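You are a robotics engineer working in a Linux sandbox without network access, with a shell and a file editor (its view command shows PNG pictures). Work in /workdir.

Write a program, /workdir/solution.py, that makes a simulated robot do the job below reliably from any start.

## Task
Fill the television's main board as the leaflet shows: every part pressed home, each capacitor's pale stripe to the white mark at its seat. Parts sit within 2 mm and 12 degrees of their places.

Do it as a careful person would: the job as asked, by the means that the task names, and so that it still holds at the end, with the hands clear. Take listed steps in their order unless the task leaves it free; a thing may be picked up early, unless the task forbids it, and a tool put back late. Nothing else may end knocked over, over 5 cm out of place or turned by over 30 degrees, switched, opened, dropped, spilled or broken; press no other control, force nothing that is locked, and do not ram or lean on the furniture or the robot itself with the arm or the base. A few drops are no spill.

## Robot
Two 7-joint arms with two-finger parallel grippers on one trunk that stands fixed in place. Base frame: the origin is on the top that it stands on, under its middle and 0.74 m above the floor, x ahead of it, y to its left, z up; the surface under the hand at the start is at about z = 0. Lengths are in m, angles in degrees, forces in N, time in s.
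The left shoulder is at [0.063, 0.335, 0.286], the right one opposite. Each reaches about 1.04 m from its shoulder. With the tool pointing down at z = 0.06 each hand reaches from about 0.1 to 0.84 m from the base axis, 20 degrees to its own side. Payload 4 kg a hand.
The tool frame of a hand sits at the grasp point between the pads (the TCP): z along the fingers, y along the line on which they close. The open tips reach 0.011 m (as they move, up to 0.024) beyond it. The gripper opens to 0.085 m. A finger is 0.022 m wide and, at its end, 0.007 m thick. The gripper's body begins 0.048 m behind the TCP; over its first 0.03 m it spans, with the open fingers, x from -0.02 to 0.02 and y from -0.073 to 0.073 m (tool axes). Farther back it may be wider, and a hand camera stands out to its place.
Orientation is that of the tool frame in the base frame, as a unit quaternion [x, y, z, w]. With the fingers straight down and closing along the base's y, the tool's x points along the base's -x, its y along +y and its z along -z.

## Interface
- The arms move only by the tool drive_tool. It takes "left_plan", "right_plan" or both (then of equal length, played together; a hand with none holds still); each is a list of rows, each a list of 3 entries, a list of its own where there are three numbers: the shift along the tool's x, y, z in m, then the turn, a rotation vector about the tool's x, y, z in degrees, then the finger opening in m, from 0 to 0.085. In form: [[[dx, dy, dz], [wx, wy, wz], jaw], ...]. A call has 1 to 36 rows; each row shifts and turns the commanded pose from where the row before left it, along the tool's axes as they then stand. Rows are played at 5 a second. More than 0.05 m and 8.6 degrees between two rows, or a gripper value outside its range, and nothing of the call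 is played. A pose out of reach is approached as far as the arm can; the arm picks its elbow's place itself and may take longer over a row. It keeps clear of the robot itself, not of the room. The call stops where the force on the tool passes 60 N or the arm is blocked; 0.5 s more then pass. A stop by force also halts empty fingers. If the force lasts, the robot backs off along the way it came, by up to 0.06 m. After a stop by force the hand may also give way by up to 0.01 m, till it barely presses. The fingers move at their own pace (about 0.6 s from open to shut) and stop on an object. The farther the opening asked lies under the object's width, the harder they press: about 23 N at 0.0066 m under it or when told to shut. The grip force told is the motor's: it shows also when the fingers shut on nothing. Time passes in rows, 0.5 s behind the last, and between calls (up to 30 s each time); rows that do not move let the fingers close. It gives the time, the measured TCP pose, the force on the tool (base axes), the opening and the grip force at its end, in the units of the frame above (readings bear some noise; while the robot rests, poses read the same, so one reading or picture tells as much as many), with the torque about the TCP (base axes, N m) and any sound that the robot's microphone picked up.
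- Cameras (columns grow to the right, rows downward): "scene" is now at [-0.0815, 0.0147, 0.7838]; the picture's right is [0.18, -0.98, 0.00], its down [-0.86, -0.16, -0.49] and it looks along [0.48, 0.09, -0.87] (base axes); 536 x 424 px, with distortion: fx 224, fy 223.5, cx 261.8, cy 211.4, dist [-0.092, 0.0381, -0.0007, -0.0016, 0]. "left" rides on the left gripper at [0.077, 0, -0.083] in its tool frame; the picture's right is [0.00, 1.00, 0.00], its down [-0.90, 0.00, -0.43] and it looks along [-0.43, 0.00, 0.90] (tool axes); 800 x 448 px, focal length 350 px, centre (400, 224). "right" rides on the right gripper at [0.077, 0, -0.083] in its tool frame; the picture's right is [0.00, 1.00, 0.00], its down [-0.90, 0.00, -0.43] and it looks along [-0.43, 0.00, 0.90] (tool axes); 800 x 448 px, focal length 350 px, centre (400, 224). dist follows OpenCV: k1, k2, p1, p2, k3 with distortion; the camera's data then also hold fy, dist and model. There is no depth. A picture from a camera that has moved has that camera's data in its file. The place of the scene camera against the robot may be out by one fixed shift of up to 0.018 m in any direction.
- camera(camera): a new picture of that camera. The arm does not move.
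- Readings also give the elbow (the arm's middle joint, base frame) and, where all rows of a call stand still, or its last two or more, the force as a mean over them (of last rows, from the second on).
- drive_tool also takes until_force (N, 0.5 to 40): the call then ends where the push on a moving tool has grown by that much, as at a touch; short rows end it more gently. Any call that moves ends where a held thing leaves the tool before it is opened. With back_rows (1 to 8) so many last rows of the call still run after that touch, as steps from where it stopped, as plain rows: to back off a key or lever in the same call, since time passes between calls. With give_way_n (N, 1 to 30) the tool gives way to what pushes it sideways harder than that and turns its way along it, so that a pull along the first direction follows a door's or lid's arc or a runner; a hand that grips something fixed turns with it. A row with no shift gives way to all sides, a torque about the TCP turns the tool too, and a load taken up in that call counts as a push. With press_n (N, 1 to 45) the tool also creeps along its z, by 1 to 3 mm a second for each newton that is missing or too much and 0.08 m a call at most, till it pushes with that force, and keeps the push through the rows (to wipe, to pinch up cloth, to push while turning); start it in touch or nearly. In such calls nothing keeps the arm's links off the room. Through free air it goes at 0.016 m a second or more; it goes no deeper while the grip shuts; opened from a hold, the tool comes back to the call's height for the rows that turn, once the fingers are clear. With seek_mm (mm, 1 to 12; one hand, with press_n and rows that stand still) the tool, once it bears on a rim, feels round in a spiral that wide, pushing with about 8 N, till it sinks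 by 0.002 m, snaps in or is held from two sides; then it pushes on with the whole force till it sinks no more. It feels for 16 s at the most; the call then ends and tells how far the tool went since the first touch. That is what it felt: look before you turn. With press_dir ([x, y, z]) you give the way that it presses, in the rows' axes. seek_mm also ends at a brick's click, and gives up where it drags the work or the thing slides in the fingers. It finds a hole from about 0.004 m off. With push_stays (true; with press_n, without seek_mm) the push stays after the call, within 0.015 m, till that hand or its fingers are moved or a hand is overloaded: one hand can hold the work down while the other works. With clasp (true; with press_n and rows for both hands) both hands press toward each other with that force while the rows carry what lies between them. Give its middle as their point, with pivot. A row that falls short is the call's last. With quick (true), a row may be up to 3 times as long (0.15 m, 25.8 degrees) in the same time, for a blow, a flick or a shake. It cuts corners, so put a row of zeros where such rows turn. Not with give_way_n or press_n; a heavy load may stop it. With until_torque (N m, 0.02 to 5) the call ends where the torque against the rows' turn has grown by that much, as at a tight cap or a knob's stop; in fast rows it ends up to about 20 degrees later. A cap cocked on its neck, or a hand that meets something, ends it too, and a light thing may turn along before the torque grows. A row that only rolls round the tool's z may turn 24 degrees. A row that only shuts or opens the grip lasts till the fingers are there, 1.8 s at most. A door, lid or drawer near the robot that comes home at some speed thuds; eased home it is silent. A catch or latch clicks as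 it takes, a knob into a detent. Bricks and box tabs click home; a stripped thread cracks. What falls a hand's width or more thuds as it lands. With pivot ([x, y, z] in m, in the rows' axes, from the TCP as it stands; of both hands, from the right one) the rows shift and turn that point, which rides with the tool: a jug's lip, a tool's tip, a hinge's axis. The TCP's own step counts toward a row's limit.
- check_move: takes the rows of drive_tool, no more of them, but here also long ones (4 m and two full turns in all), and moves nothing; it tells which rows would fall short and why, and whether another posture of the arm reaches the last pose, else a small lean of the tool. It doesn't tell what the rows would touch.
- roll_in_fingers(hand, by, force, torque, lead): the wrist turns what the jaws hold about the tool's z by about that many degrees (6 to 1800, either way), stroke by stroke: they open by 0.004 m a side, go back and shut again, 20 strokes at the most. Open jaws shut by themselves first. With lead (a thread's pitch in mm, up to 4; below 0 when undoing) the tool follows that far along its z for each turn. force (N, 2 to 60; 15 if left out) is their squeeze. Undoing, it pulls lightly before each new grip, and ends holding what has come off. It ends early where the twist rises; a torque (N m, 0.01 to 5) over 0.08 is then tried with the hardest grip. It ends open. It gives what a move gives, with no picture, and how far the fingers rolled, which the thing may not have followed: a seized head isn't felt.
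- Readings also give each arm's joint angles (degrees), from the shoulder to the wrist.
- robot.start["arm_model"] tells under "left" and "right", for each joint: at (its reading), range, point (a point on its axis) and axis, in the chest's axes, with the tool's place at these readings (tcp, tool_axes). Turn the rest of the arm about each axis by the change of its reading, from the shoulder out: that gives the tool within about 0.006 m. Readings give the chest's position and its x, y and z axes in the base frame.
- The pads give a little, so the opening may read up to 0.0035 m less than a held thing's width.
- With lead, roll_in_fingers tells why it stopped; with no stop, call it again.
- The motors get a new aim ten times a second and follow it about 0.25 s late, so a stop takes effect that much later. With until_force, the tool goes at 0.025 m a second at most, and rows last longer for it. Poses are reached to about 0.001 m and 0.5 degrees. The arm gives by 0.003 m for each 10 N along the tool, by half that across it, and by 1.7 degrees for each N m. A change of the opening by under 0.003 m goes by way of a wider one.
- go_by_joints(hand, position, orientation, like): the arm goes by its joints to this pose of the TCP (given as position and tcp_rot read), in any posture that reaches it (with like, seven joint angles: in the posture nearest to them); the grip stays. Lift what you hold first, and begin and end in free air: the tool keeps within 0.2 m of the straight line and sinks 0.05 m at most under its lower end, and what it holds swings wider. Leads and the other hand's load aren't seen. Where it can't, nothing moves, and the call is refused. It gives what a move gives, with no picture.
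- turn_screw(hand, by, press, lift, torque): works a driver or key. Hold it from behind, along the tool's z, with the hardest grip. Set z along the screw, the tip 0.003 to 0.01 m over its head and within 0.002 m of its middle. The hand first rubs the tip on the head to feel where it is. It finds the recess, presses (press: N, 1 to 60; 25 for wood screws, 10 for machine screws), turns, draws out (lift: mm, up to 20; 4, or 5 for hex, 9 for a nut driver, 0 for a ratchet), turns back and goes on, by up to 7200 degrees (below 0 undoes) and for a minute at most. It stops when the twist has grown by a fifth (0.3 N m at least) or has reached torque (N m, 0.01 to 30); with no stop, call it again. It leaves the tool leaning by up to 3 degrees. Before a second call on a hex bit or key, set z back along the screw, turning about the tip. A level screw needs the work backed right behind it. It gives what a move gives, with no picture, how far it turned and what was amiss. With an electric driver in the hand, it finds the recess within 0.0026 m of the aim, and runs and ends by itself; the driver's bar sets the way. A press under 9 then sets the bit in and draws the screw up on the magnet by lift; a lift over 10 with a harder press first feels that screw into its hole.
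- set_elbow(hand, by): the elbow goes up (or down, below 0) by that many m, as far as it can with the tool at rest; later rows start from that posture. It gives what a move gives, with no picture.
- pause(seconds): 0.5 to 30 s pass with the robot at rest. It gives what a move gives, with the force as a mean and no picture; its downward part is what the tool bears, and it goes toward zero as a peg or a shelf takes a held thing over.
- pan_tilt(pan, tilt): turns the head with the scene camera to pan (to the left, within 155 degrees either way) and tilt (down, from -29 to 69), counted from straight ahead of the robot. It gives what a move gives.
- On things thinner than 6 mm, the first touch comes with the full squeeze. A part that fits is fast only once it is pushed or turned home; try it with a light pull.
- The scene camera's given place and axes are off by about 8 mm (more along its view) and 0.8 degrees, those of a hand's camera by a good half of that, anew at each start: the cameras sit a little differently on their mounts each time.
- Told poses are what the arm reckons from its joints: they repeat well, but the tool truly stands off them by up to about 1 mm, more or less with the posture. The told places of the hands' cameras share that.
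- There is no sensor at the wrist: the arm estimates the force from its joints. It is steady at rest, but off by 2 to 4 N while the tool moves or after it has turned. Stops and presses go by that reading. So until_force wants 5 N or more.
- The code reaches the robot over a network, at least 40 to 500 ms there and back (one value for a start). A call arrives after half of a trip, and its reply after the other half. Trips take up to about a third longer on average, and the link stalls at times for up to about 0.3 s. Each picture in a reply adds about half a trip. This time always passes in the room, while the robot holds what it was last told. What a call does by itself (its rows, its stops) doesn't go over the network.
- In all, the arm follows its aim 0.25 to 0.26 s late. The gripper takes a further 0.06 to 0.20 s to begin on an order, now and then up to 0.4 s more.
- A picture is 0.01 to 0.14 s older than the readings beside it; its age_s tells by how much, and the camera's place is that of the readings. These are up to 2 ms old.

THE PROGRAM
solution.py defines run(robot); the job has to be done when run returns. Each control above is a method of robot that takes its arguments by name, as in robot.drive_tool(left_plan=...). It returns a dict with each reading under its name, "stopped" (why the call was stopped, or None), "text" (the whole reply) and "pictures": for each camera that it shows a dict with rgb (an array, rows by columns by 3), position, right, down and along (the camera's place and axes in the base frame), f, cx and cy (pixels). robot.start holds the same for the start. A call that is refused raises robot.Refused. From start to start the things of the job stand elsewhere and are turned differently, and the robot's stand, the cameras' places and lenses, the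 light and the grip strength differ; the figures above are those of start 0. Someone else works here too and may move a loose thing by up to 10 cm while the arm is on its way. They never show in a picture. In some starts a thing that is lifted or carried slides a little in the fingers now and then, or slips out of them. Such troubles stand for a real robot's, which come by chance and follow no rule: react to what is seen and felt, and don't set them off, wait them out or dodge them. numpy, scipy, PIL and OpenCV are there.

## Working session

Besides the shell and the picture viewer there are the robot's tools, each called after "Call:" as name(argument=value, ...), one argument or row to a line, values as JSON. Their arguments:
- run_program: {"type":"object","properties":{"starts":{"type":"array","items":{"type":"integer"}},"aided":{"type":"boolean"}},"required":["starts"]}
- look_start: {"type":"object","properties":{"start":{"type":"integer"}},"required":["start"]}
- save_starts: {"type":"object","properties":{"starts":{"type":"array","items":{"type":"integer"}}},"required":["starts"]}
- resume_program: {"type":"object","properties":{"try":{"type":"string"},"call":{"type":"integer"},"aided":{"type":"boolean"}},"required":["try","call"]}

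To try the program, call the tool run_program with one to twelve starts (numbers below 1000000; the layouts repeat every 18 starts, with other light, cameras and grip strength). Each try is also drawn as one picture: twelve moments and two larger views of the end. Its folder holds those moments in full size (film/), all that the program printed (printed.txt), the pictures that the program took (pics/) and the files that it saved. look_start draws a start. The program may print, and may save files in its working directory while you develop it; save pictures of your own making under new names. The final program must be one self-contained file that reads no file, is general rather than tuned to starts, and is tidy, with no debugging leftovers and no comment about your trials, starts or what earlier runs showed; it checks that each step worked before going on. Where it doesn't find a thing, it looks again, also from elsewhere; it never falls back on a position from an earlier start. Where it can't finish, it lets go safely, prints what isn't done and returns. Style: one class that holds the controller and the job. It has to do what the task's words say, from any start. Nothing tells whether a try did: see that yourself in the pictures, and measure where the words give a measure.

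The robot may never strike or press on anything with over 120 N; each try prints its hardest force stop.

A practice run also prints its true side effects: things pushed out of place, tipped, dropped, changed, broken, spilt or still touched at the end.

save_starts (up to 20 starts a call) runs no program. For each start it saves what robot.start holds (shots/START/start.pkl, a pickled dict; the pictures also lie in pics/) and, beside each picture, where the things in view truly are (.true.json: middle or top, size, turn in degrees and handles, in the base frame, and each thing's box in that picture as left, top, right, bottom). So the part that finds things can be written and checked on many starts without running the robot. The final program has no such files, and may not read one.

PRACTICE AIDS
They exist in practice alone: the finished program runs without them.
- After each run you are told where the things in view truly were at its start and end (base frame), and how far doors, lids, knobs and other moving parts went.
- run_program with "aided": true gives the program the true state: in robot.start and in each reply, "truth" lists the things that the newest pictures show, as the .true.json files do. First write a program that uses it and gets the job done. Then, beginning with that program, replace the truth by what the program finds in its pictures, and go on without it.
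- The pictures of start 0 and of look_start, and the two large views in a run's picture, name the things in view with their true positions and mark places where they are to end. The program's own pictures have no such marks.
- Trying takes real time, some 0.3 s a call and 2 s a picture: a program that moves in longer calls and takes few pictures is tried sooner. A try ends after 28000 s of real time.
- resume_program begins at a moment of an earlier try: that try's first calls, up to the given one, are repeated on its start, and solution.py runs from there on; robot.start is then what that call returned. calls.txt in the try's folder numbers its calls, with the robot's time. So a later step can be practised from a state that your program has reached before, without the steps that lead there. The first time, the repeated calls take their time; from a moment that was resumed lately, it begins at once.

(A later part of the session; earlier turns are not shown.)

```bash
cd /workdir && cat src/f_job.py
```

```text
# ---------------------------------------------------------------- the controller and the job

MOUNT = pose((77, 0, -82.2), (0, -25.5, 0)) @ pose(turn=(0, 0, 90))
SHOULDERS = {"left": (63, 335), "right": (63, -335)}
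PARKED = level(290, -290, 440, 180) @ DOWN
READY, READY_POSTURE = level(520, 200, 380, 180) @ DOWN, [16, 23, 0, 64, 0, 93, -16]
HANDOVER = level(380, 220, 250, 155) @ DOWN
LOOKOUTS = [(350, 100), (450, 250), (250, -50), (250, 250), (500, 50), (600, 350)]


def raised(place, by):
    return level(0, 0, by) @ place


def at_height(place, z):
    return raised(place, z - place[2, 3])


def drawn_back(tool, by):
    return tool @ pose((0, 0, -by))


def viewpoint(target, distance, heading, lean=0):
    """The pose of the tool at which its camera looks at the target from this distance."""
    return level(*target, heading) @ DOWN @ pose(turn=(0, lean, 0)) @ pose((0.43 * distance - 77, 0, 83 - 0.9 * distance))


def coordinates(tool):
    """A tool pose as its position, its heading, and the two parts of its swing away from straight down."""
    turn = tool @ DOWN
    heading = np.degrees(np.arctan2(turn[1, 0] - turn[0, 1], turn[0, 0] + turn[1, 1]))
    return np.r_[tool[:3, 3], heading, turn_of(turn @ level(0, 0, 0, -heading))[:2]]


def easy_heading(position, hand="left"):
    """The heading at which the wrist is in the middle of its range: with the camera toward the shoulder."""
    return np.angle(complex(*(SHOULDERS[hand] - position[:2])), deg=True)


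class BoardFiller:
    """Looks, picks and presses with the left hand. The right one only helps to turn a fallen part upright.

    A step that does not work raises RuntimeError with what was seen or felt.
    """

    def __init__(self, robot):
        self.robot, self.reading, self.setbacks = robot, robot.start, (RuntimeError, robot.Refused)
        self.reading_error, self.mount_error = {hand: np.zeros(3) for hand in SHOULDERS}, np.eye(4)
        self.aim = {hand: self.tool(hand) for hand in SHOULDERS}
        self.jaw = {hand: 85.0 for hand in SHOULDERS}
        self.board = self.printed = self.held = self.hold = self.grip = None
        self.stands, self.overviews, self.snapped, self.helping = {}, [], False, False
        self.parts = [Record(kind=shape, seat=pose(seat), stand=stand, cell=np.r_[STAND_PITCH * cell, 0], place=None, top=None,
                             state="in its stand") for shape, seat, stand, cell in LEAFLET]

    # ------------------------------------------------------------ moving

    def tool(self, hand="left"):
        turn = Rotation.from_quat(self.reading[hand + "_tcp_rot"]).as_rotvec(degrees=True)
        return pose(np.multiply(self.reading[hand + "_position"], 1000) - self.reading_error[hand], turn)

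    def opening(self, hand="left"):
        return self.reading[hand + "_width"] * 1000

    def rows(self, goals, hand, pace, turn_pace, jaw):
        """Rows that lead through the goals, turning the way round that keeps the wrist within its range."""
        before, rows = self.aim[hand], []
        wrist = self.reading[hand + "_joint angles"][6] * (1 if hand == "left" else -1)
        for goal in goals:
            start, end = coordinates(before), coordinates(goal)
            wrist += wrap(easy_heading(end, hand) - easy_heading(start, hand))
            turn = wrap(end[3] - start[3])
            if abs(turn) > 30:
                turn = wrist - wrap(wrist - turn)
            end[3], wrist = start[3] + turn, wrist - turn
            count = int(max(norm((end - start)[:3]) / pace, (abs(turn) + norm((end - start)[4:])) / turn_pace)) + 1
            for point in np.linspace(start, end, count + 1)[1:]:
                after = pose(point[:3], (*point[4:], 0)) @ level(0, 0, 0, point[3]) @ DOWN
                step, before = inv(before) @ after, after
                rows.append([(step[:3, 3] / 1000).tolist(), turn_of(step).tolist(), jaw / 1000])
        return rows

    def move(self, *goals, jaw=None, hand="left", pace=45.0, rest=0, **options):
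        """Drives the tool through the goals, then rests for some rows. Tells whether it went all the way."""
        jaw = self.jaw[hand] = self.jaw[hand] if jaw is None else float(np.clip(jaw, 0, 85))
        rows = self.rows(goals, hand, pace, 8.0, jaw) + [[[0, 0, 0], [0, 0, 0], jaw / 1000]] * rest
        for first in range(0, len(rows), 36):
            self.reading = self.robot.drive_tool(**{hand + "_plan": rows[first:first + 36]}, **options)
            self.snapped |= any(line.startswith("heard") and "snap" in line for line in self.reading["text"].splitlines())
            if self.reading["stopped"]:
                break
        # The arm settles a little beside its aim, so a small miss is only half believed.
        aim = goals[-1] if goals else self.aim[hand]
        miss = inv(aim) @ self.tool(hand)
        off = max(norm(miss[:3, 3]) / 1.5, norm(turn_of(miss)))
        self.aim[hand] = self.tool(hand) if self.reading["stopped"] or off > 1 else aim @ pose(miss[:3, 3] / 2, turn_of(miss) / 2)
        if self.held and self.opening() < self.grip.width - 4:
            self.held.place, self.held.state, self.held = self.place_of(self.held), "lost", None
            raise RuntimeError("it slipped out of the fingers")
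        if "out of reach" in self.reading["text"] and off > 2:
            raise RuntimeError("the arm does not reach that far")
        return not self.reading["stopped"]

    def feel(self, *goals, pace=5.0, force=8, hand="left"):
        """Goes slowly through the goals and stops at a touch."""
        return self.move(*goals, hand=hand, pace=pace, until_force=force)

    def in_reach(self, goals, jaw):
        return "fall short" not in self.robot.check_move(left_plan=self.rows(goals, "left", 200, 45, jaw))["text"]

    def safe_height(self):
        """The height of the TCP at which the fingers and their load pass over everything."""
        load = norm(apply(self.hold, corners(self.held.kind.solids)), axis=-1) if self.held else [0]
        tops = [apply(place, corners(solids))[:, 2].max() for place, solids in self.things(self.held)]
        return max(STAND_HEIGHT + LINE.height, *tops) + 12 + max(25, *load)

    def travel(self, goal, jaw=None):
        """Goes over everything to the goal, or to above it where it lies low."""
        height, here = self.safe_height(), self.aim["left"]
        way = [at_height(here, height)] * int(here[2, 3] < height - 3)
        if here[2, 3] < height - 15 and jaw is not None:
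            self.move(way.pop())
        if not self.move(*way, at_height(goal, max(height, goal[2, 3])), jaw=jaw, rest=1):
            raise RuntimeError("the arm was stopped on its way")

    def raise_elbow(self):
        """Brings the left elbow back up where turns of the hand have swung it out."""
        if abs(self.reading["left_joint angles"][2]) > 35:
            self.reading = self.robot.set_elbow(hand="left", by=0.2)
            self.aim["left"] = self.tool()

    def park_right_hand(self):
        if self.helping:
            self.move(drawn_back(self.tool("right"), 60), hand="right")
        self.move(at_height(self.tool("right"), PARKED[2, 3]), PARKED, hand="right")
        self.helping = False

    def get_ready(self):
        """Brings the left arm, high over the table, into the posture in which it works."""
        self.move(at_height(self.tool(), READY[2, 3]))
        self.reading = self.robot.go_by_joints(hand="left", position=(READY[:3, 3] / 1000).tolist(), like=READY_POSTURE,
                                               orientation=Rotation.from_matrix(READY[:3, :3]).as_quat().tolist())
        self.aim["left"] = self.tool()

    # ------------------------------------------------------------ looking

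    def view_of(self, reply, hand):
        picture = reply["pictures"][hand]
        axes = np.transpose([picture[name] for name in ("right", "down", "along")])
        rgb, told = np.float32(picture["rgb"]), pose(np.multiply(picture["position"], 1000), turn_of(axes))
        tool = told @ inv(MOUNT)
        return Record(rgb=rgb, tone=tone_of(rgb), told=told, camera=told @ self.mount_error, tool=tool, focal=picture["f"],
                      centre=np.array([picture["cx"], picture["cy"]]) - 0.5, fingers=[(tool, finger_solids(self.opening(hand)))])

    def look(self):
        """A new view from the left hand. The camera's told place is the standard to which the arm's readings are brought."""
        view = self.view_of(self.robot.camera(camera="left"), "left")
        self.reading_error["left"] += np.clip((self.tool() - view.tool)[:3, 3], -1.5, 1.5) / 3
        return view

    def look_at(self, target, distance, heading, jaw=85):
        self.travel(viewpoint(target, distance, heading), None if self.held else jaw)
        return self.look()

    def look_round(self, target, turns):
        """Close views of the target from as many of these sides as the arm reaches."""
        views = []
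        for turn in turns:
            with suppress(RuntimeError):
                views.append(self.look_at(target, 220, easy_heading(target) + turn, jaw=60))
        self.raise_elbow()
        return views

    def place_of(self, part):
        if part is self.held:
            return self.tool() @ self.hold
        return self.board @ part.seat if part.state == "seated" else part.place

    def things(self, but=None):
        """The poses and solids of all that is known to stand on the table or to be held over it."""
        parts = [part for part in self.parts if part is not but and part.place is not None and part.state != "lost"]
        return [(self.board, BOARD), *[(stand, STAND) for stand in self.stands.values()],
                *[(self.place_of(part), part.kind.body) for part in parts],
                *[(self.tool("right"), hand_solids(self.opening("right")))] * self.helping]

    # ------------------------------------------------------------ finding the board

    def spot_board(self, views):
        """Finds the empty board roughly, in these views or else by looking round the table."""
        for spot in [None, *LOOKOUTS]:
            if spot:
                self.move(viewpoint((*spot, 0), 380, -180), jaw=85, rest=1)
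                views = [self.look()]
            sightings = [one for one in map(sight_empty_board, views) if one]
            if sightings:
                board = max(sightings, key=lambda one: len(one.holes)).board
                self.board = level(*board[:2, 3], BOARD_HEIGHT, yaw_of(board))
                return
        raise RuntimeError("the main board is not to be seen")

    def study_board(self):
        """Looks at the empty board from four sides, to learn its pose, its print and how the camera sits on the hand."""
        sightings = []
        for distance, heading, lean in [(240, 65, 0), (220, 0, 25), (210, -45, -8), (220, -115, 10)] * 3:
            self.travel(viewpoint(self.board[:3, 3], distance, yaw_of(self.board) + heading, lean), 85)
            sighting = sight_empty_board(self.look())
            if not sighting or len(sighting.holes) < 12:
                self.spot_board([])
                continue
            sightings = [*sightings[-3:], sighting]
            self.board = level(*sighting.board[:2, 3], BOARD_HEIGHT, yaw_of(sighting.board))
            if len(sightings) == 4 and (solved := solve_mount(sightings)):
                (self.mount_error, self.board), self.printed = solved, learn_print(sightings)
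                return self.read_marks(sightings)
        raise RuntimeError("the views of the main board do not agree")

    def read_marks(self, sightings):
        """Turns each capacitor's seat so that the stripe comes to the white mark."""
        for part in self.parts:
            if part.kind.lines:
                sunk = raised(part.seat, -part.kind.height)
                LOG("mark", [round(float(pale_side(one.view, part.kind, one.board @ sunk)), 2) for one in sightings])  #DEV
                if np.median([pale_side(one.view, part.kind, one.board @ sunk) for one in sightings]) < -0.2:
                    part.seat = part.seat @ level(0, 0, 0, 180)

    def see_board(self, view, reach=6, turns=(0,)):
        """Updates the board's pose from the view. Tells whether the view shows it."""
        before = self.board
        self.board = search_print(view, self.printed, before, reach, turns)
        board = fit_print(view, self.printed, self.board, self.things())
        self.board = before if board is None else board
        return board is not None

    def find_board(self):
        """Finds the board anew, from high enough to see it wherever it may have been pushed."""
        for distance, heading in ((330, -90), (330, 0), (420, -45)):
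            view = self.look_at(self.board[:3, 3], distance, yaw_of(self.board) + heading)
            if self.see_board(view, 140, range(-40, 41)):
                return view
        raise RuntimeError("the main board is not to be seen")

    # ------------------------------------------------------------ finding the parts

    def see_stand(self, view, square, numbers):
        """Tells which of the stands the square is, by the parts in it, and notes where these are."""
        fits = []
        for number, turn in product(numbers, range(0, 360, 90)):
            members = [part for part in self.parts if part.stand == number and part.state == "in its stand"]
            shape = assembly(STAND, [(part.cell, part.kind) for part in members])
            stand, quality = fit_shape([view], shape, square @ level(0, 0, 0, turn), (4, 4, 0, 0, 0, 2))
            shift = inv(self.stands.get(number, stand)) @ stand
            if norm(shift[:3, 3]) < 150 and abs(yaw_of(shift)) < 45:
                fits.append((quality, stand, number, members))
        quality, stand, number, members = max(fits, key=lambda fit: fit[0], default=(0, None, None, None))
        LOG("stand", [round(float(fit[0]), 2) for fit in fits], fits and stand[:3, 3])  #DEV
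        if quality < 0.3 or (number not in self.stands and quality < 1.2 * np.median([fit[0] for fit in fits])):
            return None
        self.stands[number] = stand
        self.sort_cards(view, stand, [part for part in members if part.kind.hue is not None])
        for part in members:
            part.place = stand @ pose(part.cell)
            part.top = top_of(view, part.kind, part.place)
        return number

    @staticmethod
    def sort_cards(view, stand, cards):
        """Gives each card the slot in which its colour is seen."""
        slots = [(card.cell, np.median(top_of(view, card.kind, stand @ pose(card.cell)), 0) @ [0, 1, 1j]) for card in cards]
        hues = np.exp(-1j * np.radians([card.kind.hue for card in cards]))
        LOG("cards", np.angle([slot[1] for slot in slots], deg=True), np.abs([slot[1] for slot in slots]))  #DEV
        for card, (cell, _) in zip(cards, max(permutations(slots), key=lambda order: np.real(hues @ [slot[1] for slot in order]))):
            card.cell = cell

    def find_stands(self, numbers):
        """Looks for these stands from above the board, then from places round it."""
        missing, z = set(numbers), self.board[2, 3] - BOARD_HEIGHT + STAND_HEIGHT
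        for x, y in ((0, 0), (-260, 0), (180, 0), (0, -150), (-260, -200), (0, 100)):
            view = self.look_at(apply(self.board, (x, y, 0)), 440, yaw_of(self.board) - 90, jaw=0)
            for square in wooden_squares(view, z, [(self.board, BOARD)])[:3]:
                missing.discard(self.see_stand(view, square, missing))
                if not missing:
                    return
        raise RuntimeError("a stand with parts is not to be seen")

    def see_part(self, part, view, reach):
        """The part's pose within reach of where it is thought to be, or None if the view does not show it there."""
        place = self.place_of(part)
        about = level(*apply(place, part.kind.middle), yaw_of(place))
        found, quality = fit_shape([view], part.kind, place, reach, self.things(part), about)
        LOG("see", part.kind.name, (inv(place) @ found)[:3, 3], turn_of(inv(place) @ found), quality)  #DEV
        return found if quality > 0.4 else None

    def see_load(self, view, along, up):
        """Updates how the part sits in the fingers; it may have slid this far along the pads and this far up or down."""
        place = view.tool @ self.hold
        about = place @ level(0, 0, 0, np.degrees(np.arctan2(-self.hold[1, 0], self.hold[1, 1])))
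        found, quality = fit_shape([view], self.held.kind, place, (along, 1, up, 0, 0, 14 * bool(self.held.kind.lines)), about=about)
        LOG("load", (inv(about) @ found @ inv(place) @ about)[:3, 3], turn_of(inv(place) @ found), quality)  #DEV
        self.hold = inv(view.tool) @ found

    def overlook(self):
        """A view of the whole work, always from the same place."""
        if self.overviews:
            self.travel(self.overviews[0].tool, jaw=0)
        else:
            self.travel(viewpoint(self.board[:3, 3], 440, yaw_of(self.board) - 90), jaw=0)
        self.raise_elbow()
        return self.look()

    def search(self, part):
        """Finds a part that fell or was moved, by looking closely wherever the table has changed."""
        now, shape, last = self.overlook(), part.kind, part.place[:3, 3] * (1, 1, 0) + (0, 0, 20)
        if not self.see_board(now):
            self.find_board()
        emptied = [(self.stands[one.stand] @ pose(one.cell), one.kind.body) for one in self.parts if one.state != "in its stand"]
        spots = [*changes(self.overviews[-1], now, emptied)[:3], last, *changes(self.overviews[0], now, emptied + self.things())[:3]]
        for spot in spots:
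            eye, spread = now.camera[:3, 3], grid(10 + shape.height / 4, 10 + shape.height / 4, 2).reshape(-1, 3)
            middles = np.concatenate([eye + (spot - eye) * (z - eye[2]) / (spot - eye)[2] + spread for z in range(4, 72, 3)])
            if self.recognise(part, self.look_round(spot, (-110, -40, 40, 110)), middles):
                part.state = "lying loose"
                return
        raise RuntimeError("it is nowhere to be seen")

    def recognise(self, part, views, middles):
        """Takes the part's pose from the views, with its middle near one of these points. Tells whether they show it."""
        place, quality = fit_tumbled(views, part.kind, middles, self.things(part)) if len(views) > 1 else (None, 0)
        LOG("tumbled", part.kind.name, quality, quality and apply(place, part.kind.middle), quality and place[2, :3])  #DEV
        if quality > 0.46:
            part.place = right_way_round(views, part.kind, place, part.top, self.things(part)) if place[2, 2] > 0.6 else place
        return quality > 0.46

    # ------------------------------------------------------------ handling one part

    def choose_grip(self, part):
        """The best grip that the arm reaches and that has room for the hand, and the opening with which to come down."""
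        things, home = self.things(part), unit(SHOULDERS["left"] - part.place[:2, 3])
        refused = []
        for grip in chain(upright_grips(part.kind), loose_grips(part.kind, part.place, home)):
            goal = part.place @ grip.tool
            if goal[2, 2] > -0.72 or any(norm(turn_of(inv(other) @ goal)) < 5 for other in refused):
                continue
            roomy = (jaw for jaw in np.minimum(grip.width + np.array([16, 10, 6]), 85)
                     if all(clearance(apply(goal, cloud(hand_solids(gap), 6)), things).min() > 0.8 for gap in (grip.width, jaw)))
            if jaw := next(roomy, None):
                if self.in_reach([at_height(drawn_back(goal, 40), self.safe_height() + 30), goal], jaw):
                    LOG("grip", grip.upright, grip.width, jaw, grip.foot, grip.bearing, coordinates(goal))  #DEV
                    return grip, jaw
                refused.append(goal)
        raise RuntimeError("the hand cannot get at it")

    def pick(self, part):
        """Looks at the part from close above and closes the fingers on it."""
        grip, jaw = self.choose_grip(part)
        self.travel(drawn_back(part.place @ grip.tool, 40), jaw)
        view = self.look()
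        place = self.see_part(part, view, (5, 5, 0, 0, 0, 5))
        if place is None:
            self.note_missing(part)
            raise RuntimeError("it is not where it was")
        part.place, goal = place, place @ grip.tool
        if part.kind.lines and grip.upright and pale_side(view, part.kind, place) < -0.3:
            part.place = place @ level(0, 0, 0, 180)
            raise RuntimeError("its stripe is on the other side")
        LOG("pale", part.kind.lines and pale_side(view, part.kind, place))  #DEV
        if part.state == "in its stand":
            part.top = top_of(view, part.kind, place)
        came_down = self.feel(drawn_back(goal, 40), goal) or norm((self.tool() - goal)[:3, 3]) < 2.5
        if came_down:
            self.move(jaw=0, rest=1)
        if not came_down or abs(self.opening() - grip.width) > 2.5:
            self.move(jaw=jaw, rest=1)
            self.move(drawn_back(self.tool(), 40), pace=10)
            part.state = "lost" if part.state == "lying loose" else part.state
            raise RuntimeError("the fingers did not close on it" if came_down else "the fingers met something on their way down")
        self.held, self.grip, self.hold, part.state = part, grip, inv(grip.tool), "in the hand"
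        self.hold[::2, 3] = apply(inv(self.tool()), place[:3, 3])[::2]

    def note_missing(self, part):
        """A part that is not in its place has either moved with its stand or is lost."""
        before = part.place
        if part.state == "in its stand":
            self.find_stands([part.stand])
        if norm((part.place - before)[:3, 3]) < 3 and not self.helping:
            part.state = "lost"

    def let_go(self, state):
        part, part.place = self.held, self.place_of(self.held)
        self.held, part.state = None, state
        self.move(jaw=self.opening() + 8, rest=1)

    def put_down(self, part):
        """Stands an upright part back in its stand; lays any other as flat as it can where there is most room."""
        if self.grip.upright:
            goal = self.stands[part.stand] @ pose(part.cell) @ inv(self.hold)
        else:
            tops = [(stand, STAND) for stand in self.stands.values()] + [(self.board, BOARD)]
            spots = np.concatenate([apply(place, grid(*solids[0].high[:2] - 45, 8)).reshape(-1, 3) for place, solids in tops])
            spot = spots[np.argmax(clearance(spots + (0, 0, 55), self.things(part)) - norm(spots - HANDOVER[:3, 3], axis=-1) / 50)]
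            leans = [level(0, 0, 0, easy_heading(spot)) @ DOWN @ pose(turn=(0, lean, 0)) for lean in range(-40, 41, 5)]
            tool = min(leans, key=lambda lean: abs((lean @ self.hold)[2, 2]))
            points = apply(tool @ self.hold, cloud(part.kind.solids, 3))
            goal = pose(spot - (*points[:, :2].mean(0), points[:, 2].min())) @ tool
        self.travel(goal)
        self.feel(raised(goal, -2), force=6)
        self.let_go("lost")
        self.move(drawn_back(self.tool(), 40), pace=10)

    def hand_over(self, part):
        """Has the right hand take the part by its foot and hold it upright for the left one."""
        self.travel(HANDOVER)
        self.raise_elbow()
        grip = foot_grip(part.kind, self.grip)
        goal = self.place_of(part) @ grip.tool
        self.helping = True
        self.move(raised(drawn_back(goal, 130), 60), drawn_back(goal, 60), jaw=grip.width + 16, hand="right")
        if not self.feel(goal, hand="right"):
            raise RuntimeError("the right hand met something on its way to it")
        self.move(jaw=0, rest=1, hand="right")
        if abs(self.opening("right") - grip.width) > 4.5:
            self.move(jaw=grip.width + 16, rest=1, hand="right")
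            raise RuntimeError("the right hand did not close on it")
        self.let_go("in the right hand")
        self.move(raised(self.tool(), 25), pace=8)
        self.move(raised(self.tool(), 90))
        self.offer(part, inv(grip.tool), 0)
        middle = apply(part.place, part.kind.middle)
        if not self.recognise(part, self.look_round(middle, (-70, 10, 90)), middle + cloud([block(12, 12, 12)], 2)):
            part.state = "lost"
            raise RuntimeError("it is not to be seen in the right hand")
        twist = wrap(yaw_of(part.place) + 90 * part.kind.across - 90 - easy_heading(middle))
        if abs(twist) > 145:
            self.offer(part, inv(self.tool("right")) @ part.place, -25 * np.sign(twist))

    def offer(self, part, hold, turn):
        """Holds the right hand level, with its camera below, turned by this much about the vertical."""
        self.move(level(*HANDOVER[:3, 3], coordinates(HANDOVER)[3] - 90 + turn) @ pose(turn=(0, 90, 0)), hand="right", rest=1)
        part.place = self.tool("right") @ hold

    def take_over(self):
        """Has the right hand let go of the part and return to its place."""
        self.move(jaw=self.opening("right") + 14, rest=1, hand="right")
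        self.park_right_hand()

    def press(self, force, **options):
        """Presses the load straight down. Tells whether it has been heard to snap in."""
        self.move(rest=5, press_n=force, press_dir=(-self.tool()[2, :3]).tolist(), **options)
        LOG("press", force, (inv(self.board @ self.held.seat) @ self.place_of(self.held))[:3, 3])  #DEV
        return self.snapped

    def holds_fast(self, part):
        """Tries a part that stands in its seat with a light pull."""
        in_seat = norm((self.place_of(part) - self.board @ part.seat)[:3, 3]) < 5
        return in_seat and not self.feel(raised(self.tool(), 25), force=10)

    def insert(self, part):
        """Carries the part to its seat and presses it till it snaps in."""
        for attempt in range(5):
            if self.holds_fast(part):
                return
            self.travel(self.board @ part.seat @ inv(self.hold))
            view = self.look()
            self.see_load(view, 0, 10)
            if not self.see_board(view):
                self.find_board()
                continue
            goal, pins, self.snapped = self.board @ part.seat @ inv(self.hold), part.kind.pins, False
            if not self.feel(raised(goal, 45), raised(goal, pins + 6)):
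                continue
            self.feel(raised(goal, pins + 4), raised(goal, -2), pace=2.5, force=6)
            if self.snapped or self.press(15):
                return
            in_holes = (self.tool() - goal)[2, 3] < pins - 0.5
            if in_holes and (self.press(26) or self.press(34)) or attempt and self.press(24, seek_mm=attempt + 2):
                return
        self.grip.upright = False
        raise RuntimeError("it does not go into its seat")

    def release(self, part):
        """Lets go of the part and makes sure that it sits all the way down in its seat."""
        self.let_go("seated")
        self.travel(self.tool())
        view = self.look()
        if not self.see_board(view):
            view = self.find_board()
        place = self.see_part(part, view, (0, 0, 8, 0, 0, 0))
        if place is None or (place - self.place_of(part))[2, 3] > 1.8:
            part.state = "lost"
            raise RuntimeError("it does not seem to sit in its seat")

    def install(self, part):
        """Brings the part into its seat from wherever it is, and starts again from there after a setback."""
        self.overviews[1:] = [self.overlook()]
        for _ in range(10):
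            try:
                if self.helping and part.state != "in the right hand":
                    self.take_over()
                if part.state == "lost":
                    self.search(part)
                if not self.held:
                    self.pick(part)
                if self.helping:
                    self.take_over()
                if self.grip.upright:
                    self.insert(part)
                    self.press(25)
                    return self.release(part)
                if leaves_foot_free(self.grip, part.kind):
                    self.hand_over(part)
                else:
                    self.put_down(part)
            except self.setbacks as setback:
                print(f"{part.kind.name}: {setback}")
        self.empty_hands()

    def empty_hands(self):
        if self.helping:
            self.park_right_hand()
        if self.held:
            self.put_down(self.held)

    def run(self):
        try:
            self.park_right_hand()
            self.get_ready()
            self.spot_board([self.view_of(self.robot.start, hand) for hand in SHOULDERS])
            self.study_board()
            self.find_stands({part.stand for part in self.parts})
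            for part in self.parts:
                self.install(part)
            self.overlook()
        except self.setbacks as setback:
            print(f"Stopped: {setback}")
        undone = [f"{part.kind.name} ({part.state})" for part in self.parts if part.state != "seated"]
        print("Not done: " + ", ".join(undone) if undone else "All parts are pressed home.")


def run(robot):
    BoardFiller(robot).run()
```

```bash
cd /workdir && cat src/c_board.py src/d_parts.py
```

```text
# ---------------------------------------------------------------- seeing the board

def gaze(view, z):
    """The point at this height at which the view is aimed."""
    eye, along = view.camera[:3, 3], view.camera[:3, 2]
    return eye + along * (z - eye[2]) / along[2]


def find_empty_board(view):
    """The board's rough pose from the pattern of its holes, wherever it lies in the view."""
    step = 0.6
    points = grid(330, 330, step) + gaze(view, BOARD_HEIGHT)
    pixels = project(view, points)
    flat = sample(view.rgb[..., 1], pixels)
    radius = norm(grid(3.6, 3.6, step), axis=-1)
    template = cv2.GaussianBlur(np.float32(np.select([radius < 2, radius < 3.2], [0, 1], 0.5)), (0, 0), 0.8)
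    match = np.pad(cv2.matchTemplate(flat, template, cv2.TM_CCOEFF_NORMED), len(template) // 2)
    depth = cv2.dilate(flat, np.ones((9, 9))) - flat
    peaks = (match > 0.7) & (match == cv2.dilate(match, np.ones((7, 7)))) & (depth > 12) & in_frame(view, pixels)
    spots = (points[peaks] @ [1, 1j, 0])[np.argsort(-match[peaks])[:60]]
    holes = np.array([hole @ [1, 1j, 0] for hole, _ in HOLES])
    spans = holes[None] - holes[:, None]
    best, found = 11, None
    for i, first in enumerate(spots[:14]):
        for second in spots[i + 1:20]:
            span = second - first
            a, b = np.nonzero((abs(abs(spans) - abs(span)) < 0.1 * abs(span)) & (abs(spans) > 40))
            turns = span / spans[a, b]
            origins = (first + second) / 2 - turns * (holes[a] + holes[b]) / 2
            misses = abs((origins[:, None] + turns[:, None] * holes)[..., None] - spots).min(-1)
            votes = np.maximum(1 - (misses / 4) ** 2, 0).sum(-1)
            if votes.max(initial=0) > best:
                k, eye = votes.argmax(), view.camera[:3, 3]
                origin = eye + ((origins[k].real, origins[k].imag, BOARD_HEIGHT) - eye) / abs(turns[k])
                best, found = votes[k], level(*origin, np.angle(turns[k], deg=True))
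    return found


def see_holes(view, board, reach):
    """The holes that show within reach of where this pose of the board puts them, and their pixels."""
    step, holes, pixels, green = 0.2, [], [], view.rgb[..., 1].copy()
    for hole, stretch in HOLES:
        u, v, _ = np.moveaxis(grid(3.2, 3.2 + stretch, step), -1, 0)
        radius = (abs(u) ** 2.6 + np.maximum(abs(v) - stretch, 0) ** 2.6) ** (1 / 2.6)
        template = cv2.GaussianBlur(np.float32(radius > 1.8), (0, 0), 0.4 / step)
        taps = project(view, apply(board, hole + grid(3.2 + reach, 3.2 + stretch + reach, step)))
        patch = sample(green, taps)
        match = cv2.matchTemplate(patch, template, cv2.TM_CCOEFF_NORMED, mask=np.float32(radius < 2.8))
        _, score, _, (x, y) = cv2.minMaxLoc(np.nan_to_num(match, posinf=0))
        if score > 0.88 and np.ptp(patch) > 25 and in_frame(view, taps).all() and 0 < min(x, y) <= max(x, y) < len(match) - 1:
            shift = np.array([x + peak_offset(*match[y, x - 1:x + 2]), y + peak_offset(*match[y - 1:y + 2, x])])
            holes.append(hole)
            pixels.append(project(view, apply(board, hole + [*(shift - len(match) // 2) * step, 0])))
    return np.reshape(holes, (-1, 3)), np.reshape(pixels, (-1, 2))


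def sight_empty_board(view):
    """The empty board's pose as this view alone shows it, with the holes seen and their pixels; or None."""
    board, change = find_empty_board(view), np.zeros(6)
    if board is None:
        return None

    def misfit(c):
        misses = project(view, apply(board @ pose(c[:3], c[3:]), holes)) - pixels
        return np.r_[misses.ravel() / 0.2, c / (9, 9, 9, 2, 2, 5)]

    for reach in (3.0, 1.6, 0.8):
        holes, pixels = see_holes(view, board @ pose(change[:3], change[3:]), reach)
        change = least_squares(misfit, change, loss="soft_l1").x
    return Record(view=view, board=board @ pose(change[:3], change[3:]), holes=holes, pixels=pixels)


def solve_mount(sightings):
    """The camera's offset from its told place and the board's pose that explain all the sightings; or None."""
    def misfit(x):
        slips = x[10:].reshape(-1, 3)
        misses = [project(one.view, apply(level(*x[6:10]), one.holes) + slip, one.view.told @ pose(x[:3], x[3:6])) - one.pixels
                  for one, slip in zip(sightings, slips)]
        return np.r_[np.concatenate(misses).ravel() / 0.15, slips.ravel() / 0.3]

    board = sightings[-1].board
    x = least_squares(misfit, np.r_[np.zeros(6), board[:3, 3], yaw_of(board), np.zeros(3 * len(sightings))], loss="soft_l1").x
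    LOG("mount", x, [len(one.holes) for one in sightings], np.median(abs(misfit(x))))  #DEV
    if abs(x[10:]).max() > 1.0 or np.median(abs(misfit(x))) > 1.2:
        return None
    return pose(x[:3], x[3:6]), level(*x[6:10])


def print_of(view, board, things=(), margin=0):
    """The fine detail that the view shows in the board's plane, evened out in contrast; NaN where it is out of sight."""
    points = apply(board, grid(134 + margin, 92 + margin, PRINT_STEP))
    pixels = project(view, points)
    flat = cv2.GaussianBlur(sample(view.rgb[..., 1], pixels), (0, 0), 0.7)
    covered = hidden(view, points[::3, ::3], [*view.fingers, *things]) | ~in_frame(view, pixels[::3, ::3])
    covered = cv2.resize(cv2.dilate(np.uint8(covered), np.ones((3, 3))), flat.shape[::-1]) > 0
    detail = np.where(covered, 0, flat - cv2.blur(flat, (9, 9)))
    return np.where(covered, np.nan, detail / np.sqrt(cv2.blur(detail ** 2, (21, 21)) + 16))


def learn_print(sightings):
    """The empty board's print as seen from above."""
    layers = [print_of(one.view, one.board, [(one.board, BOARD[1:])]) for one in sightings]
    return np.float32(np.ma.median(np.ma.masked_invalid(layers), axis=0).filled(0))


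def search_print(view, printed, board, reach, turns, things=()):
    """The pose, within reach of this one and at one of the turns, at which the board's print best matches the view."""
    seen = cv2.pyrDown(np.nan_to_num(print_of(view, board, things, reach)))
    middle, printed, best = (np.array(seen.shape[::-1]) - 1) / 2, cv2.pyrDown(printed), (-np.inf, board)
    for turn in turns:
        turned = cv2.warpAffine(seen, cv2.getRotationMatrix2D(middle, turn, 1), seen.shape[::-1])
        _, score, _, at = cv2.minMaxLoc(cv2.matchTemplate(turned, printed, cv2.TM_CCORR))
        if score > best[0]:
            best = score, board @ level(0, 0, 0, turn) @ level(*np.multiply(at, 2 * PRINT_STEP) - reach, 0)
    return best[1]


def fit_print(view, printed, board, things):
    """The pose close to this one at which the board's print matches the view, or None if it does not."""
    x, y, _ = np.moveaxis(grid(134, 92, PRINT_STEP), -1, 0)
    slope_y, slope_x = np.gradient(printed, PRINT_STEP)
    shown = np.isfinite(print_of(view, board, things)) & (cv2.blur(printed ** 2, (5, 5)) > 0.05)
    terms = np.stack([printed, -slope_x, -slope_y, np.radians(slope_x * y - slope_y * x)], -1)[shown]
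    if shown.sum() * PRINT_STEP ** 2 < 300:
        return None
    for _ in range(4):
        seen = np.nan_to_num(print_of(view, board))[shown]
        gain, *change = np.linalg.lstsq(terms, seen)[0]
        dx, dy, turn = np.array(change) / max(gain, 0.3)
        board = board @ level(dx, dy, 0, turn)
    LOG('board', board[:2, 3], yaw_of(board), round(shown.sum() * PRINT_STEP ** 2), np.corrcoef(seen, terms[:, 0])[0, 1])  #DEV
    return board if np.corrcoef(seen, terms[:, 0])[0, 1] > 0.35 else None

# ---------------------------------------------------------------- seeing the parts

STRETCH = np.linspace(-0.42, 0.42, 6)


def stretches(start, end, length):
    """Samples of a span, cut into stretches of about this length."""
    count = max(1, round(abs(end - start) / length))
    return start + (np.arange(count)[:, None] + 0.5 + STRETCH) * (end - start) / count


def creases(solid):
    """Stretches of a solid's edges: points on the fillet's axis, and the normals of the two faces that meet there."""
    middle, half, axes = (solid.low + solid.high) / 2, (solid.high - solid.low) / 2 - solid.fillet, np.eye(3)
    flat = half[2] < 0.3
    if solid.drum:
        angle = stretches(0, 2 * np.pi, min(0.8, 7 / half[0]))
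        outward = np.stack([np.cos(angle), np.sin(angle), 0 * angle], -1)
        found = [(middle + outward * half[0] + side * axes[2] * half[2], outward, side * axes[2])
                 for side in ((1,) if flat else (1, -1))]
    else:
        found = [(middle + (a + b) * half + stretches(0.5 - half[i], half[i] - 0.5, 8)[..., None] * axes[i], a, b)
                 for i in range(3) if half[i] > 1.1
                 for a in (axes[i - 1], -axes[i - 1]) for b in (axes[i - 2], -axes[i - 2])
                 if not (flat and (a + b)[2] < 0)]
    return np.concatenate([np.broadcast_arrays(*edge) for edge in found], 1)


def corners(solids):
    return np.array([corner for solid in solids for corner in product(*zip(solid.low, solid.high))])


def unit(vectors):
    return vectors / np.maximum(norm(vectors, axis=-1, keepdims=True), 1e-9)


def dot(a, b):
    return (a * b).sum(-1, keepdims=True)


def outline(shape, eye):
    """Stretches of the edges that face an eye at this place in the shape's frame, as points and tangents."""
    points, tangents, lines = [], [], [(np.radians(angle), radius, z, (0, 0)) for angle, radius, z in shape.lines
                                      if eye[:2] @ [np.cos(np.radians(angle)), np.sin(np.radians(angle))] > 2 * radius]
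    for solid in shape.solids:
        axis, a, b = creases(solid)
        sight, tangent = unit(eye - axis), np.cross(a, b)
        faces = (dot(a, sight) > 0) * 1 + (dot(b, sight) > 0)
        rim = unit(np.cross(tangent, sight))
        bulge = np.where(faces == 2, unit(a + b), rim * np.sign(dot(rim, a + b)))
        facing = (faces > 0).all((1, 2))
        points.append((axis + solid.fillet * bulge)[facing])
        tangents.append(tangent[facing])
        middle, radius = (solid.low + solid.high)[:2] / 2, (solid.high - solid.low)[0] / 2
        away, z = complex(*(eye[:2] - middle)), (solid.low[2] + solid.fillet, solid.high[2] - solid.fillet)
        if solid.drum and abs(away) > radius and z[1] - z[0] > 3:
            lines += [(np.angle(away) + side * np.arccos(radius / abs(away)), radius, z, middle) for side in (-1, 1)]
    for angle, radius, z, (x, y) in lines:
        line = stretches(*z, 8)[..., None] * [0, 0, 1] + [x + radius * np.cos(angle), y + radius * np.sin(angle), 0]
        points.append(line)
        tangents.append(0 * line + [0, 0, 1])
    return np.concatenate(points), np.concatenate(tangents)


def entry(solid, start, way, inset=0.0):
    """How far along each ray it enters the solid, in lengths of way; infinite where it misses."""
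    way = np.where(abs(way) < 1e-9, 1e-9, way)
    middle, half = (solid.low + solid.high) / 2, np.maximum((solid.high - solid.low) / 2 - inset, 0)
    start = start - middle
    first, last = -start / way - abs(half / way), -start / way + abs(half / way)
    first, last = first.max(-1), last.min(-1)
    if solid.drum:
        square = (way[..., :2] ** 2).sum(-1)
        nearest = -(start * way)[..., :2].sum(-1) / square
        chord = np.sqrt(np.maximum(nearest ** 2 + (half[0] ** 2 - (start[..., :2] ** 2).sum(-1)) / square, 0))
        first, last = np.maximum(first, nearest - chord), np.minimum(last, nearest + chord)
    return np.where((first < last) & (last > 0), first, np.inf)


def hidden(view, points, things):
    """Which of the points lie behind one of the things, each given as its pose and its solids."""
    covered = np.zeros(points.shape[:-1], bool)
    for place, solids in things:
        eye = apply(inv(place), view.camera[:3, 3])
        way = apply(inv(place), points) - eye
        for solid in solids:
            covered |= entry(solid, eye, way, 0.1 + 0.32 * solid.fillet) < 1
    return covered


def clearance(points, things):
    """How far each point is from the nearest of the things or from the table top; below zero inside."""
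    least = points[..., 2]
    for place, solids in things:
        local = apply(inv(place), points)
        for solid in solids:
            offset, half = abs(local - (solid.low + solid.high) / 2), (solid.high - solid.low) / 2
            if solid.drum:
                offset[..., :2] = norm(offset[..., :2], axis=-1, keepdims=True) * [1, 0]
            least = np.minimum(least, norm(np.maximum(offset - half, 0), axis=-1) + np.minimum((offset - half).max(-1), 0))
    return least


def tip_reach(jaw):
    """How far the finger tips stand beyond the TCP at this opening."""
    return np.sqrt(57.2 ** 2 - (jaw / 2 - 5.2) ** 2) - 33.0


def finger_solids(jaw):
    """The fingers in the tool's frame: the pads, their backs and their links."""
    tip, pieces = tip_reach(jaw), ((22, 0.5, 7, 35, 0), (16, 6, 12.5, 40, 9), (26, 1, 15, 45, 35), (36, 1, 36, 90, 41))
    return [block(width, sorted((side * (jaw / 2 + inner), side * (jaw / 2 + outer))), (tip - back, tip - front))
            for width, inner, outer, back, front in pieces for side in (-1, 1)]


def tone_of(rgb):
    """The picture as log brightness and two colour differences, in which a step counts alike in light and shade."""
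    logs = np.log(cv2.GaussianBlur(rgb, (0, 0), 0.6) + 20)
    return logs @ np.float32([[1 / 3, 1.2, 0.6], [1 / 3, -1.2, 0.6], [1 / 3, 0, -1.2]])


def edge_profiles(view, shape, place, things, offsets):
    """The stretches of the outline that the view shows: middles, normals, and the edge's strength at these offsets (pixels)."""
    points, tangents = outline(shape, apply(inv(place), view.camera[:3, 3]))
    points, tangents = apply(place, points), tangents @ place[:3, :3].T
    pixels = project(view, points)
    normals = unit((project(view, points + tangents) - pixels)[..., ::-1] * [-1, 1])
    shown = in_frame(view, pixels) & ~hidden(view, points, [(place, shape.solids), *view.fingers, *things])
    wide = np.arange(offsets[0] - 0.75, offsets[-1] + 0.8, 0.25)
    taps = pixels[:, :, None] + wide[:, None] * normals[:, :, None]
    tones = sample(view.tone, taps.reshape(-1, len(wide), 2)).reshape(*taps.shape[:3], 3)
    tones = (tones * shown[..., None, None]).sum(1) / np.maximum(shown.sum(1), 1)[:, None, None]
    step = norm(tones[:, 6:] - tones[:, :-6], axis=-1)
    keep = (shown.sum(1) >= 4) & (norm(pixels[:, 0] - pixels[:, -1], axis=-1) > 2.5)
    return points.mean(1)[keep], unit(normals.mean(1))[keep], (step / (step + 0.15))[keep]


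def strength_at(strength, offsets, shifts):
    """The mean strength of the edges for each row of shifts."""
    return sample(np.float32(strength), np.stack(np.broadcast_arrays((shifts - offsets[0]) * 4, range(len(strength))), -1)).mean(1)


def fit_shape(views, shape, place, reach, things=(), about=None):
    """The pose near place at which the shape's edges lie best on those of the views, and how well they do.

    reach gives, for three shifts and three turns in the frame `about` (by default the shape's own), how far to look.
    A search over a lattice comes first; then each edge is drawn to the peaks that lie ever closer to it.
    """
    about = place if about is None else about
    steps = np.diag(np.array(reach, float))[np.flatnonzero(reach)]
    count = min(int(5000 ** (1 / len(steps))) | 1, 31)
    lattice = np.array(list(product(np.linspace(-1, 1, count), repeat=len(steps))))
    lever = np.radians(norm(apply(inv(about) @ place, corners(shape.solids)), axis=-1).max())
    scale = max(view.focal / norm((place - view.camera)[:3, 3]) for view in views)
    span, change = scale * np.hypot(norm(reach[:3]), lever * norm(reach[3:])), np.zeros(len(steps))

    def moved(by):
        return about @ pose(*np.split(by @ steps, 2)) @ inv(about)

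    for stage, (limit, blur) in enumerate(((span + 2, max(span / count, 1)), (4, 1))):
        offsets, rates, strength = np.arange(-round(4 * limit), round(4 * limit) + 1) / 4, [], []
        for view in views:
            points, normals, profiles = edge_profiles(view, shape, moved(change) @ place, things, offsets)
            nudged = [apply(moved(change + nudge) @ inv(moved(change)), points) for nudge in np.eye(len(steps)) / 10]
            rates += list(np.hstack([10 * dot(project(view, one) - project(view, points), normals) for one in nudged]))
            strength += list(profiles)
        if len(rates) < 6:
            return place, 0.0
        rates, strength, start = np.array(rates), np.array(strength), change
        if stage == 0:
            change = lattice[np.argmax(strength_at(strength, offsets, lattice @ rates.T) - 0.02 * (lattice ** 2).sum(1))]
        peaks = strength ** 2 * (strength == cv2.dilate(strength, np.ones((1, 5))))
        for width in np.geomspace(blur, 0.6, 10):
            pull = peaks * np.exp(-0.5 * ((offsets - rates @ (change - start)[:, None]) / width) ** 2)
            stiffness = rates.T * pull.sum(1) @ rates
            change = np.linalg.solve(stiffness + 0.5 * np.eye(len(steps)), stiffness @ start + rates.T @ pull @ offsets)
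    return moved(change) @ place, strength_at(strength, offsets, [rates @ (change - start)])[0]


def wooden_squares(view, z, things):
    """Rough poses of the squares, as large as a stand, that are warmer in colour than what lies round them."""
    step, half = 2.0, STAND[0].high[0]
    points = grid(440, 440, step) + gaze(view, z)
    pixels = project(view, points)
    shown = in_frame(view, pixels) & ~hidden(view, points, [*view.fingers, *things])
    warmth = np.where(shown, sample(view.tone, pixels)[..., 1], np.nan)
    middle, side, found = (np.array(warmth.shape) - 1) / 2, round(half / step), []
    for turn in np.arange(0, 90, 2.0):
        turned, score = cv2.warpAffine(warmth, cv2.getRotationMatrix2D(middle, turn, 1), warmth.shape, borderValue=np.nan), 0
        for axis, window in ((0, (2 * side, 2)), (1, (2, 2 * side))):
            fall = np.nan_to_num(np.roll(turned, 1, axis) - np.roll(turned, -1, axis))
            fall = cv2.blur(np.clip(fall / 0.12, -1, 1), window)
            score += np.roll(fall, -side, axis) - np.roll(fall, side, axis)
        peaks = (score > 1.5) & (score == cv2.dilate(score, np.ones((side, side))))
        found += [(value, pose(gaze(view, z), (0, 0, turn)) @ level(*(at[::-1] - middle) * step, 0))
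                  for value, at in zip(score[peaks], np.argwhere(peaks))]
    return distinct(found, half)


def distinct(scored, distance):
    """The scored poses, best first, without those that lie within this distance of a better one."""
    kept = []
    for _, place in sorted(scored, key=lambda pair: -pair[0]):
        if all(norm((place - other)[:3, 3]) > distance for other in kept):
            kept.append(place)
    return kept


def assembly(solids, members):
    """One shape made of these solids and of the members, each given as its offset and its kind."""
    return Record(lines=(), solids=solids + [Record(**{**vars(solid), "low": solid.low + offset, "high": solid.high + offset})
                                             for offset, member in members for solid in member.body])


def top_of(view, shape, place):
    """The tones on the top face of a part."""
    points = grid(*shape.size[:2] / 2 - 1, 0.5).reshape(-1, 3)
    points = points[norm(points, axis=-1) <= (points.max() if shape.body[0].drum else np.inf)]
    return sample(view.tone, project(view, apply(place, [points + (0, 0, shape.body[0].high[2])])))[0]


def pale_side(view, shape, place):
    """How much paler the rim of a capacitor's top is toward its -x, where the stripe belongs, than toward its +x."""
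    rim = [(shape.size[0] * 0.38 * side * np.cos(angle), shape.size[0] * 0.38 * np.sin(angle), shape.height)
           for side in (-1, 1) for angle in np.linspace(-0.4, 0.4, 7)]
    return sample(view.tone, project(view, apply(place, rim)).reshape(2, -1, 2))[..., 0].mean(1) @ (1, -1)
```

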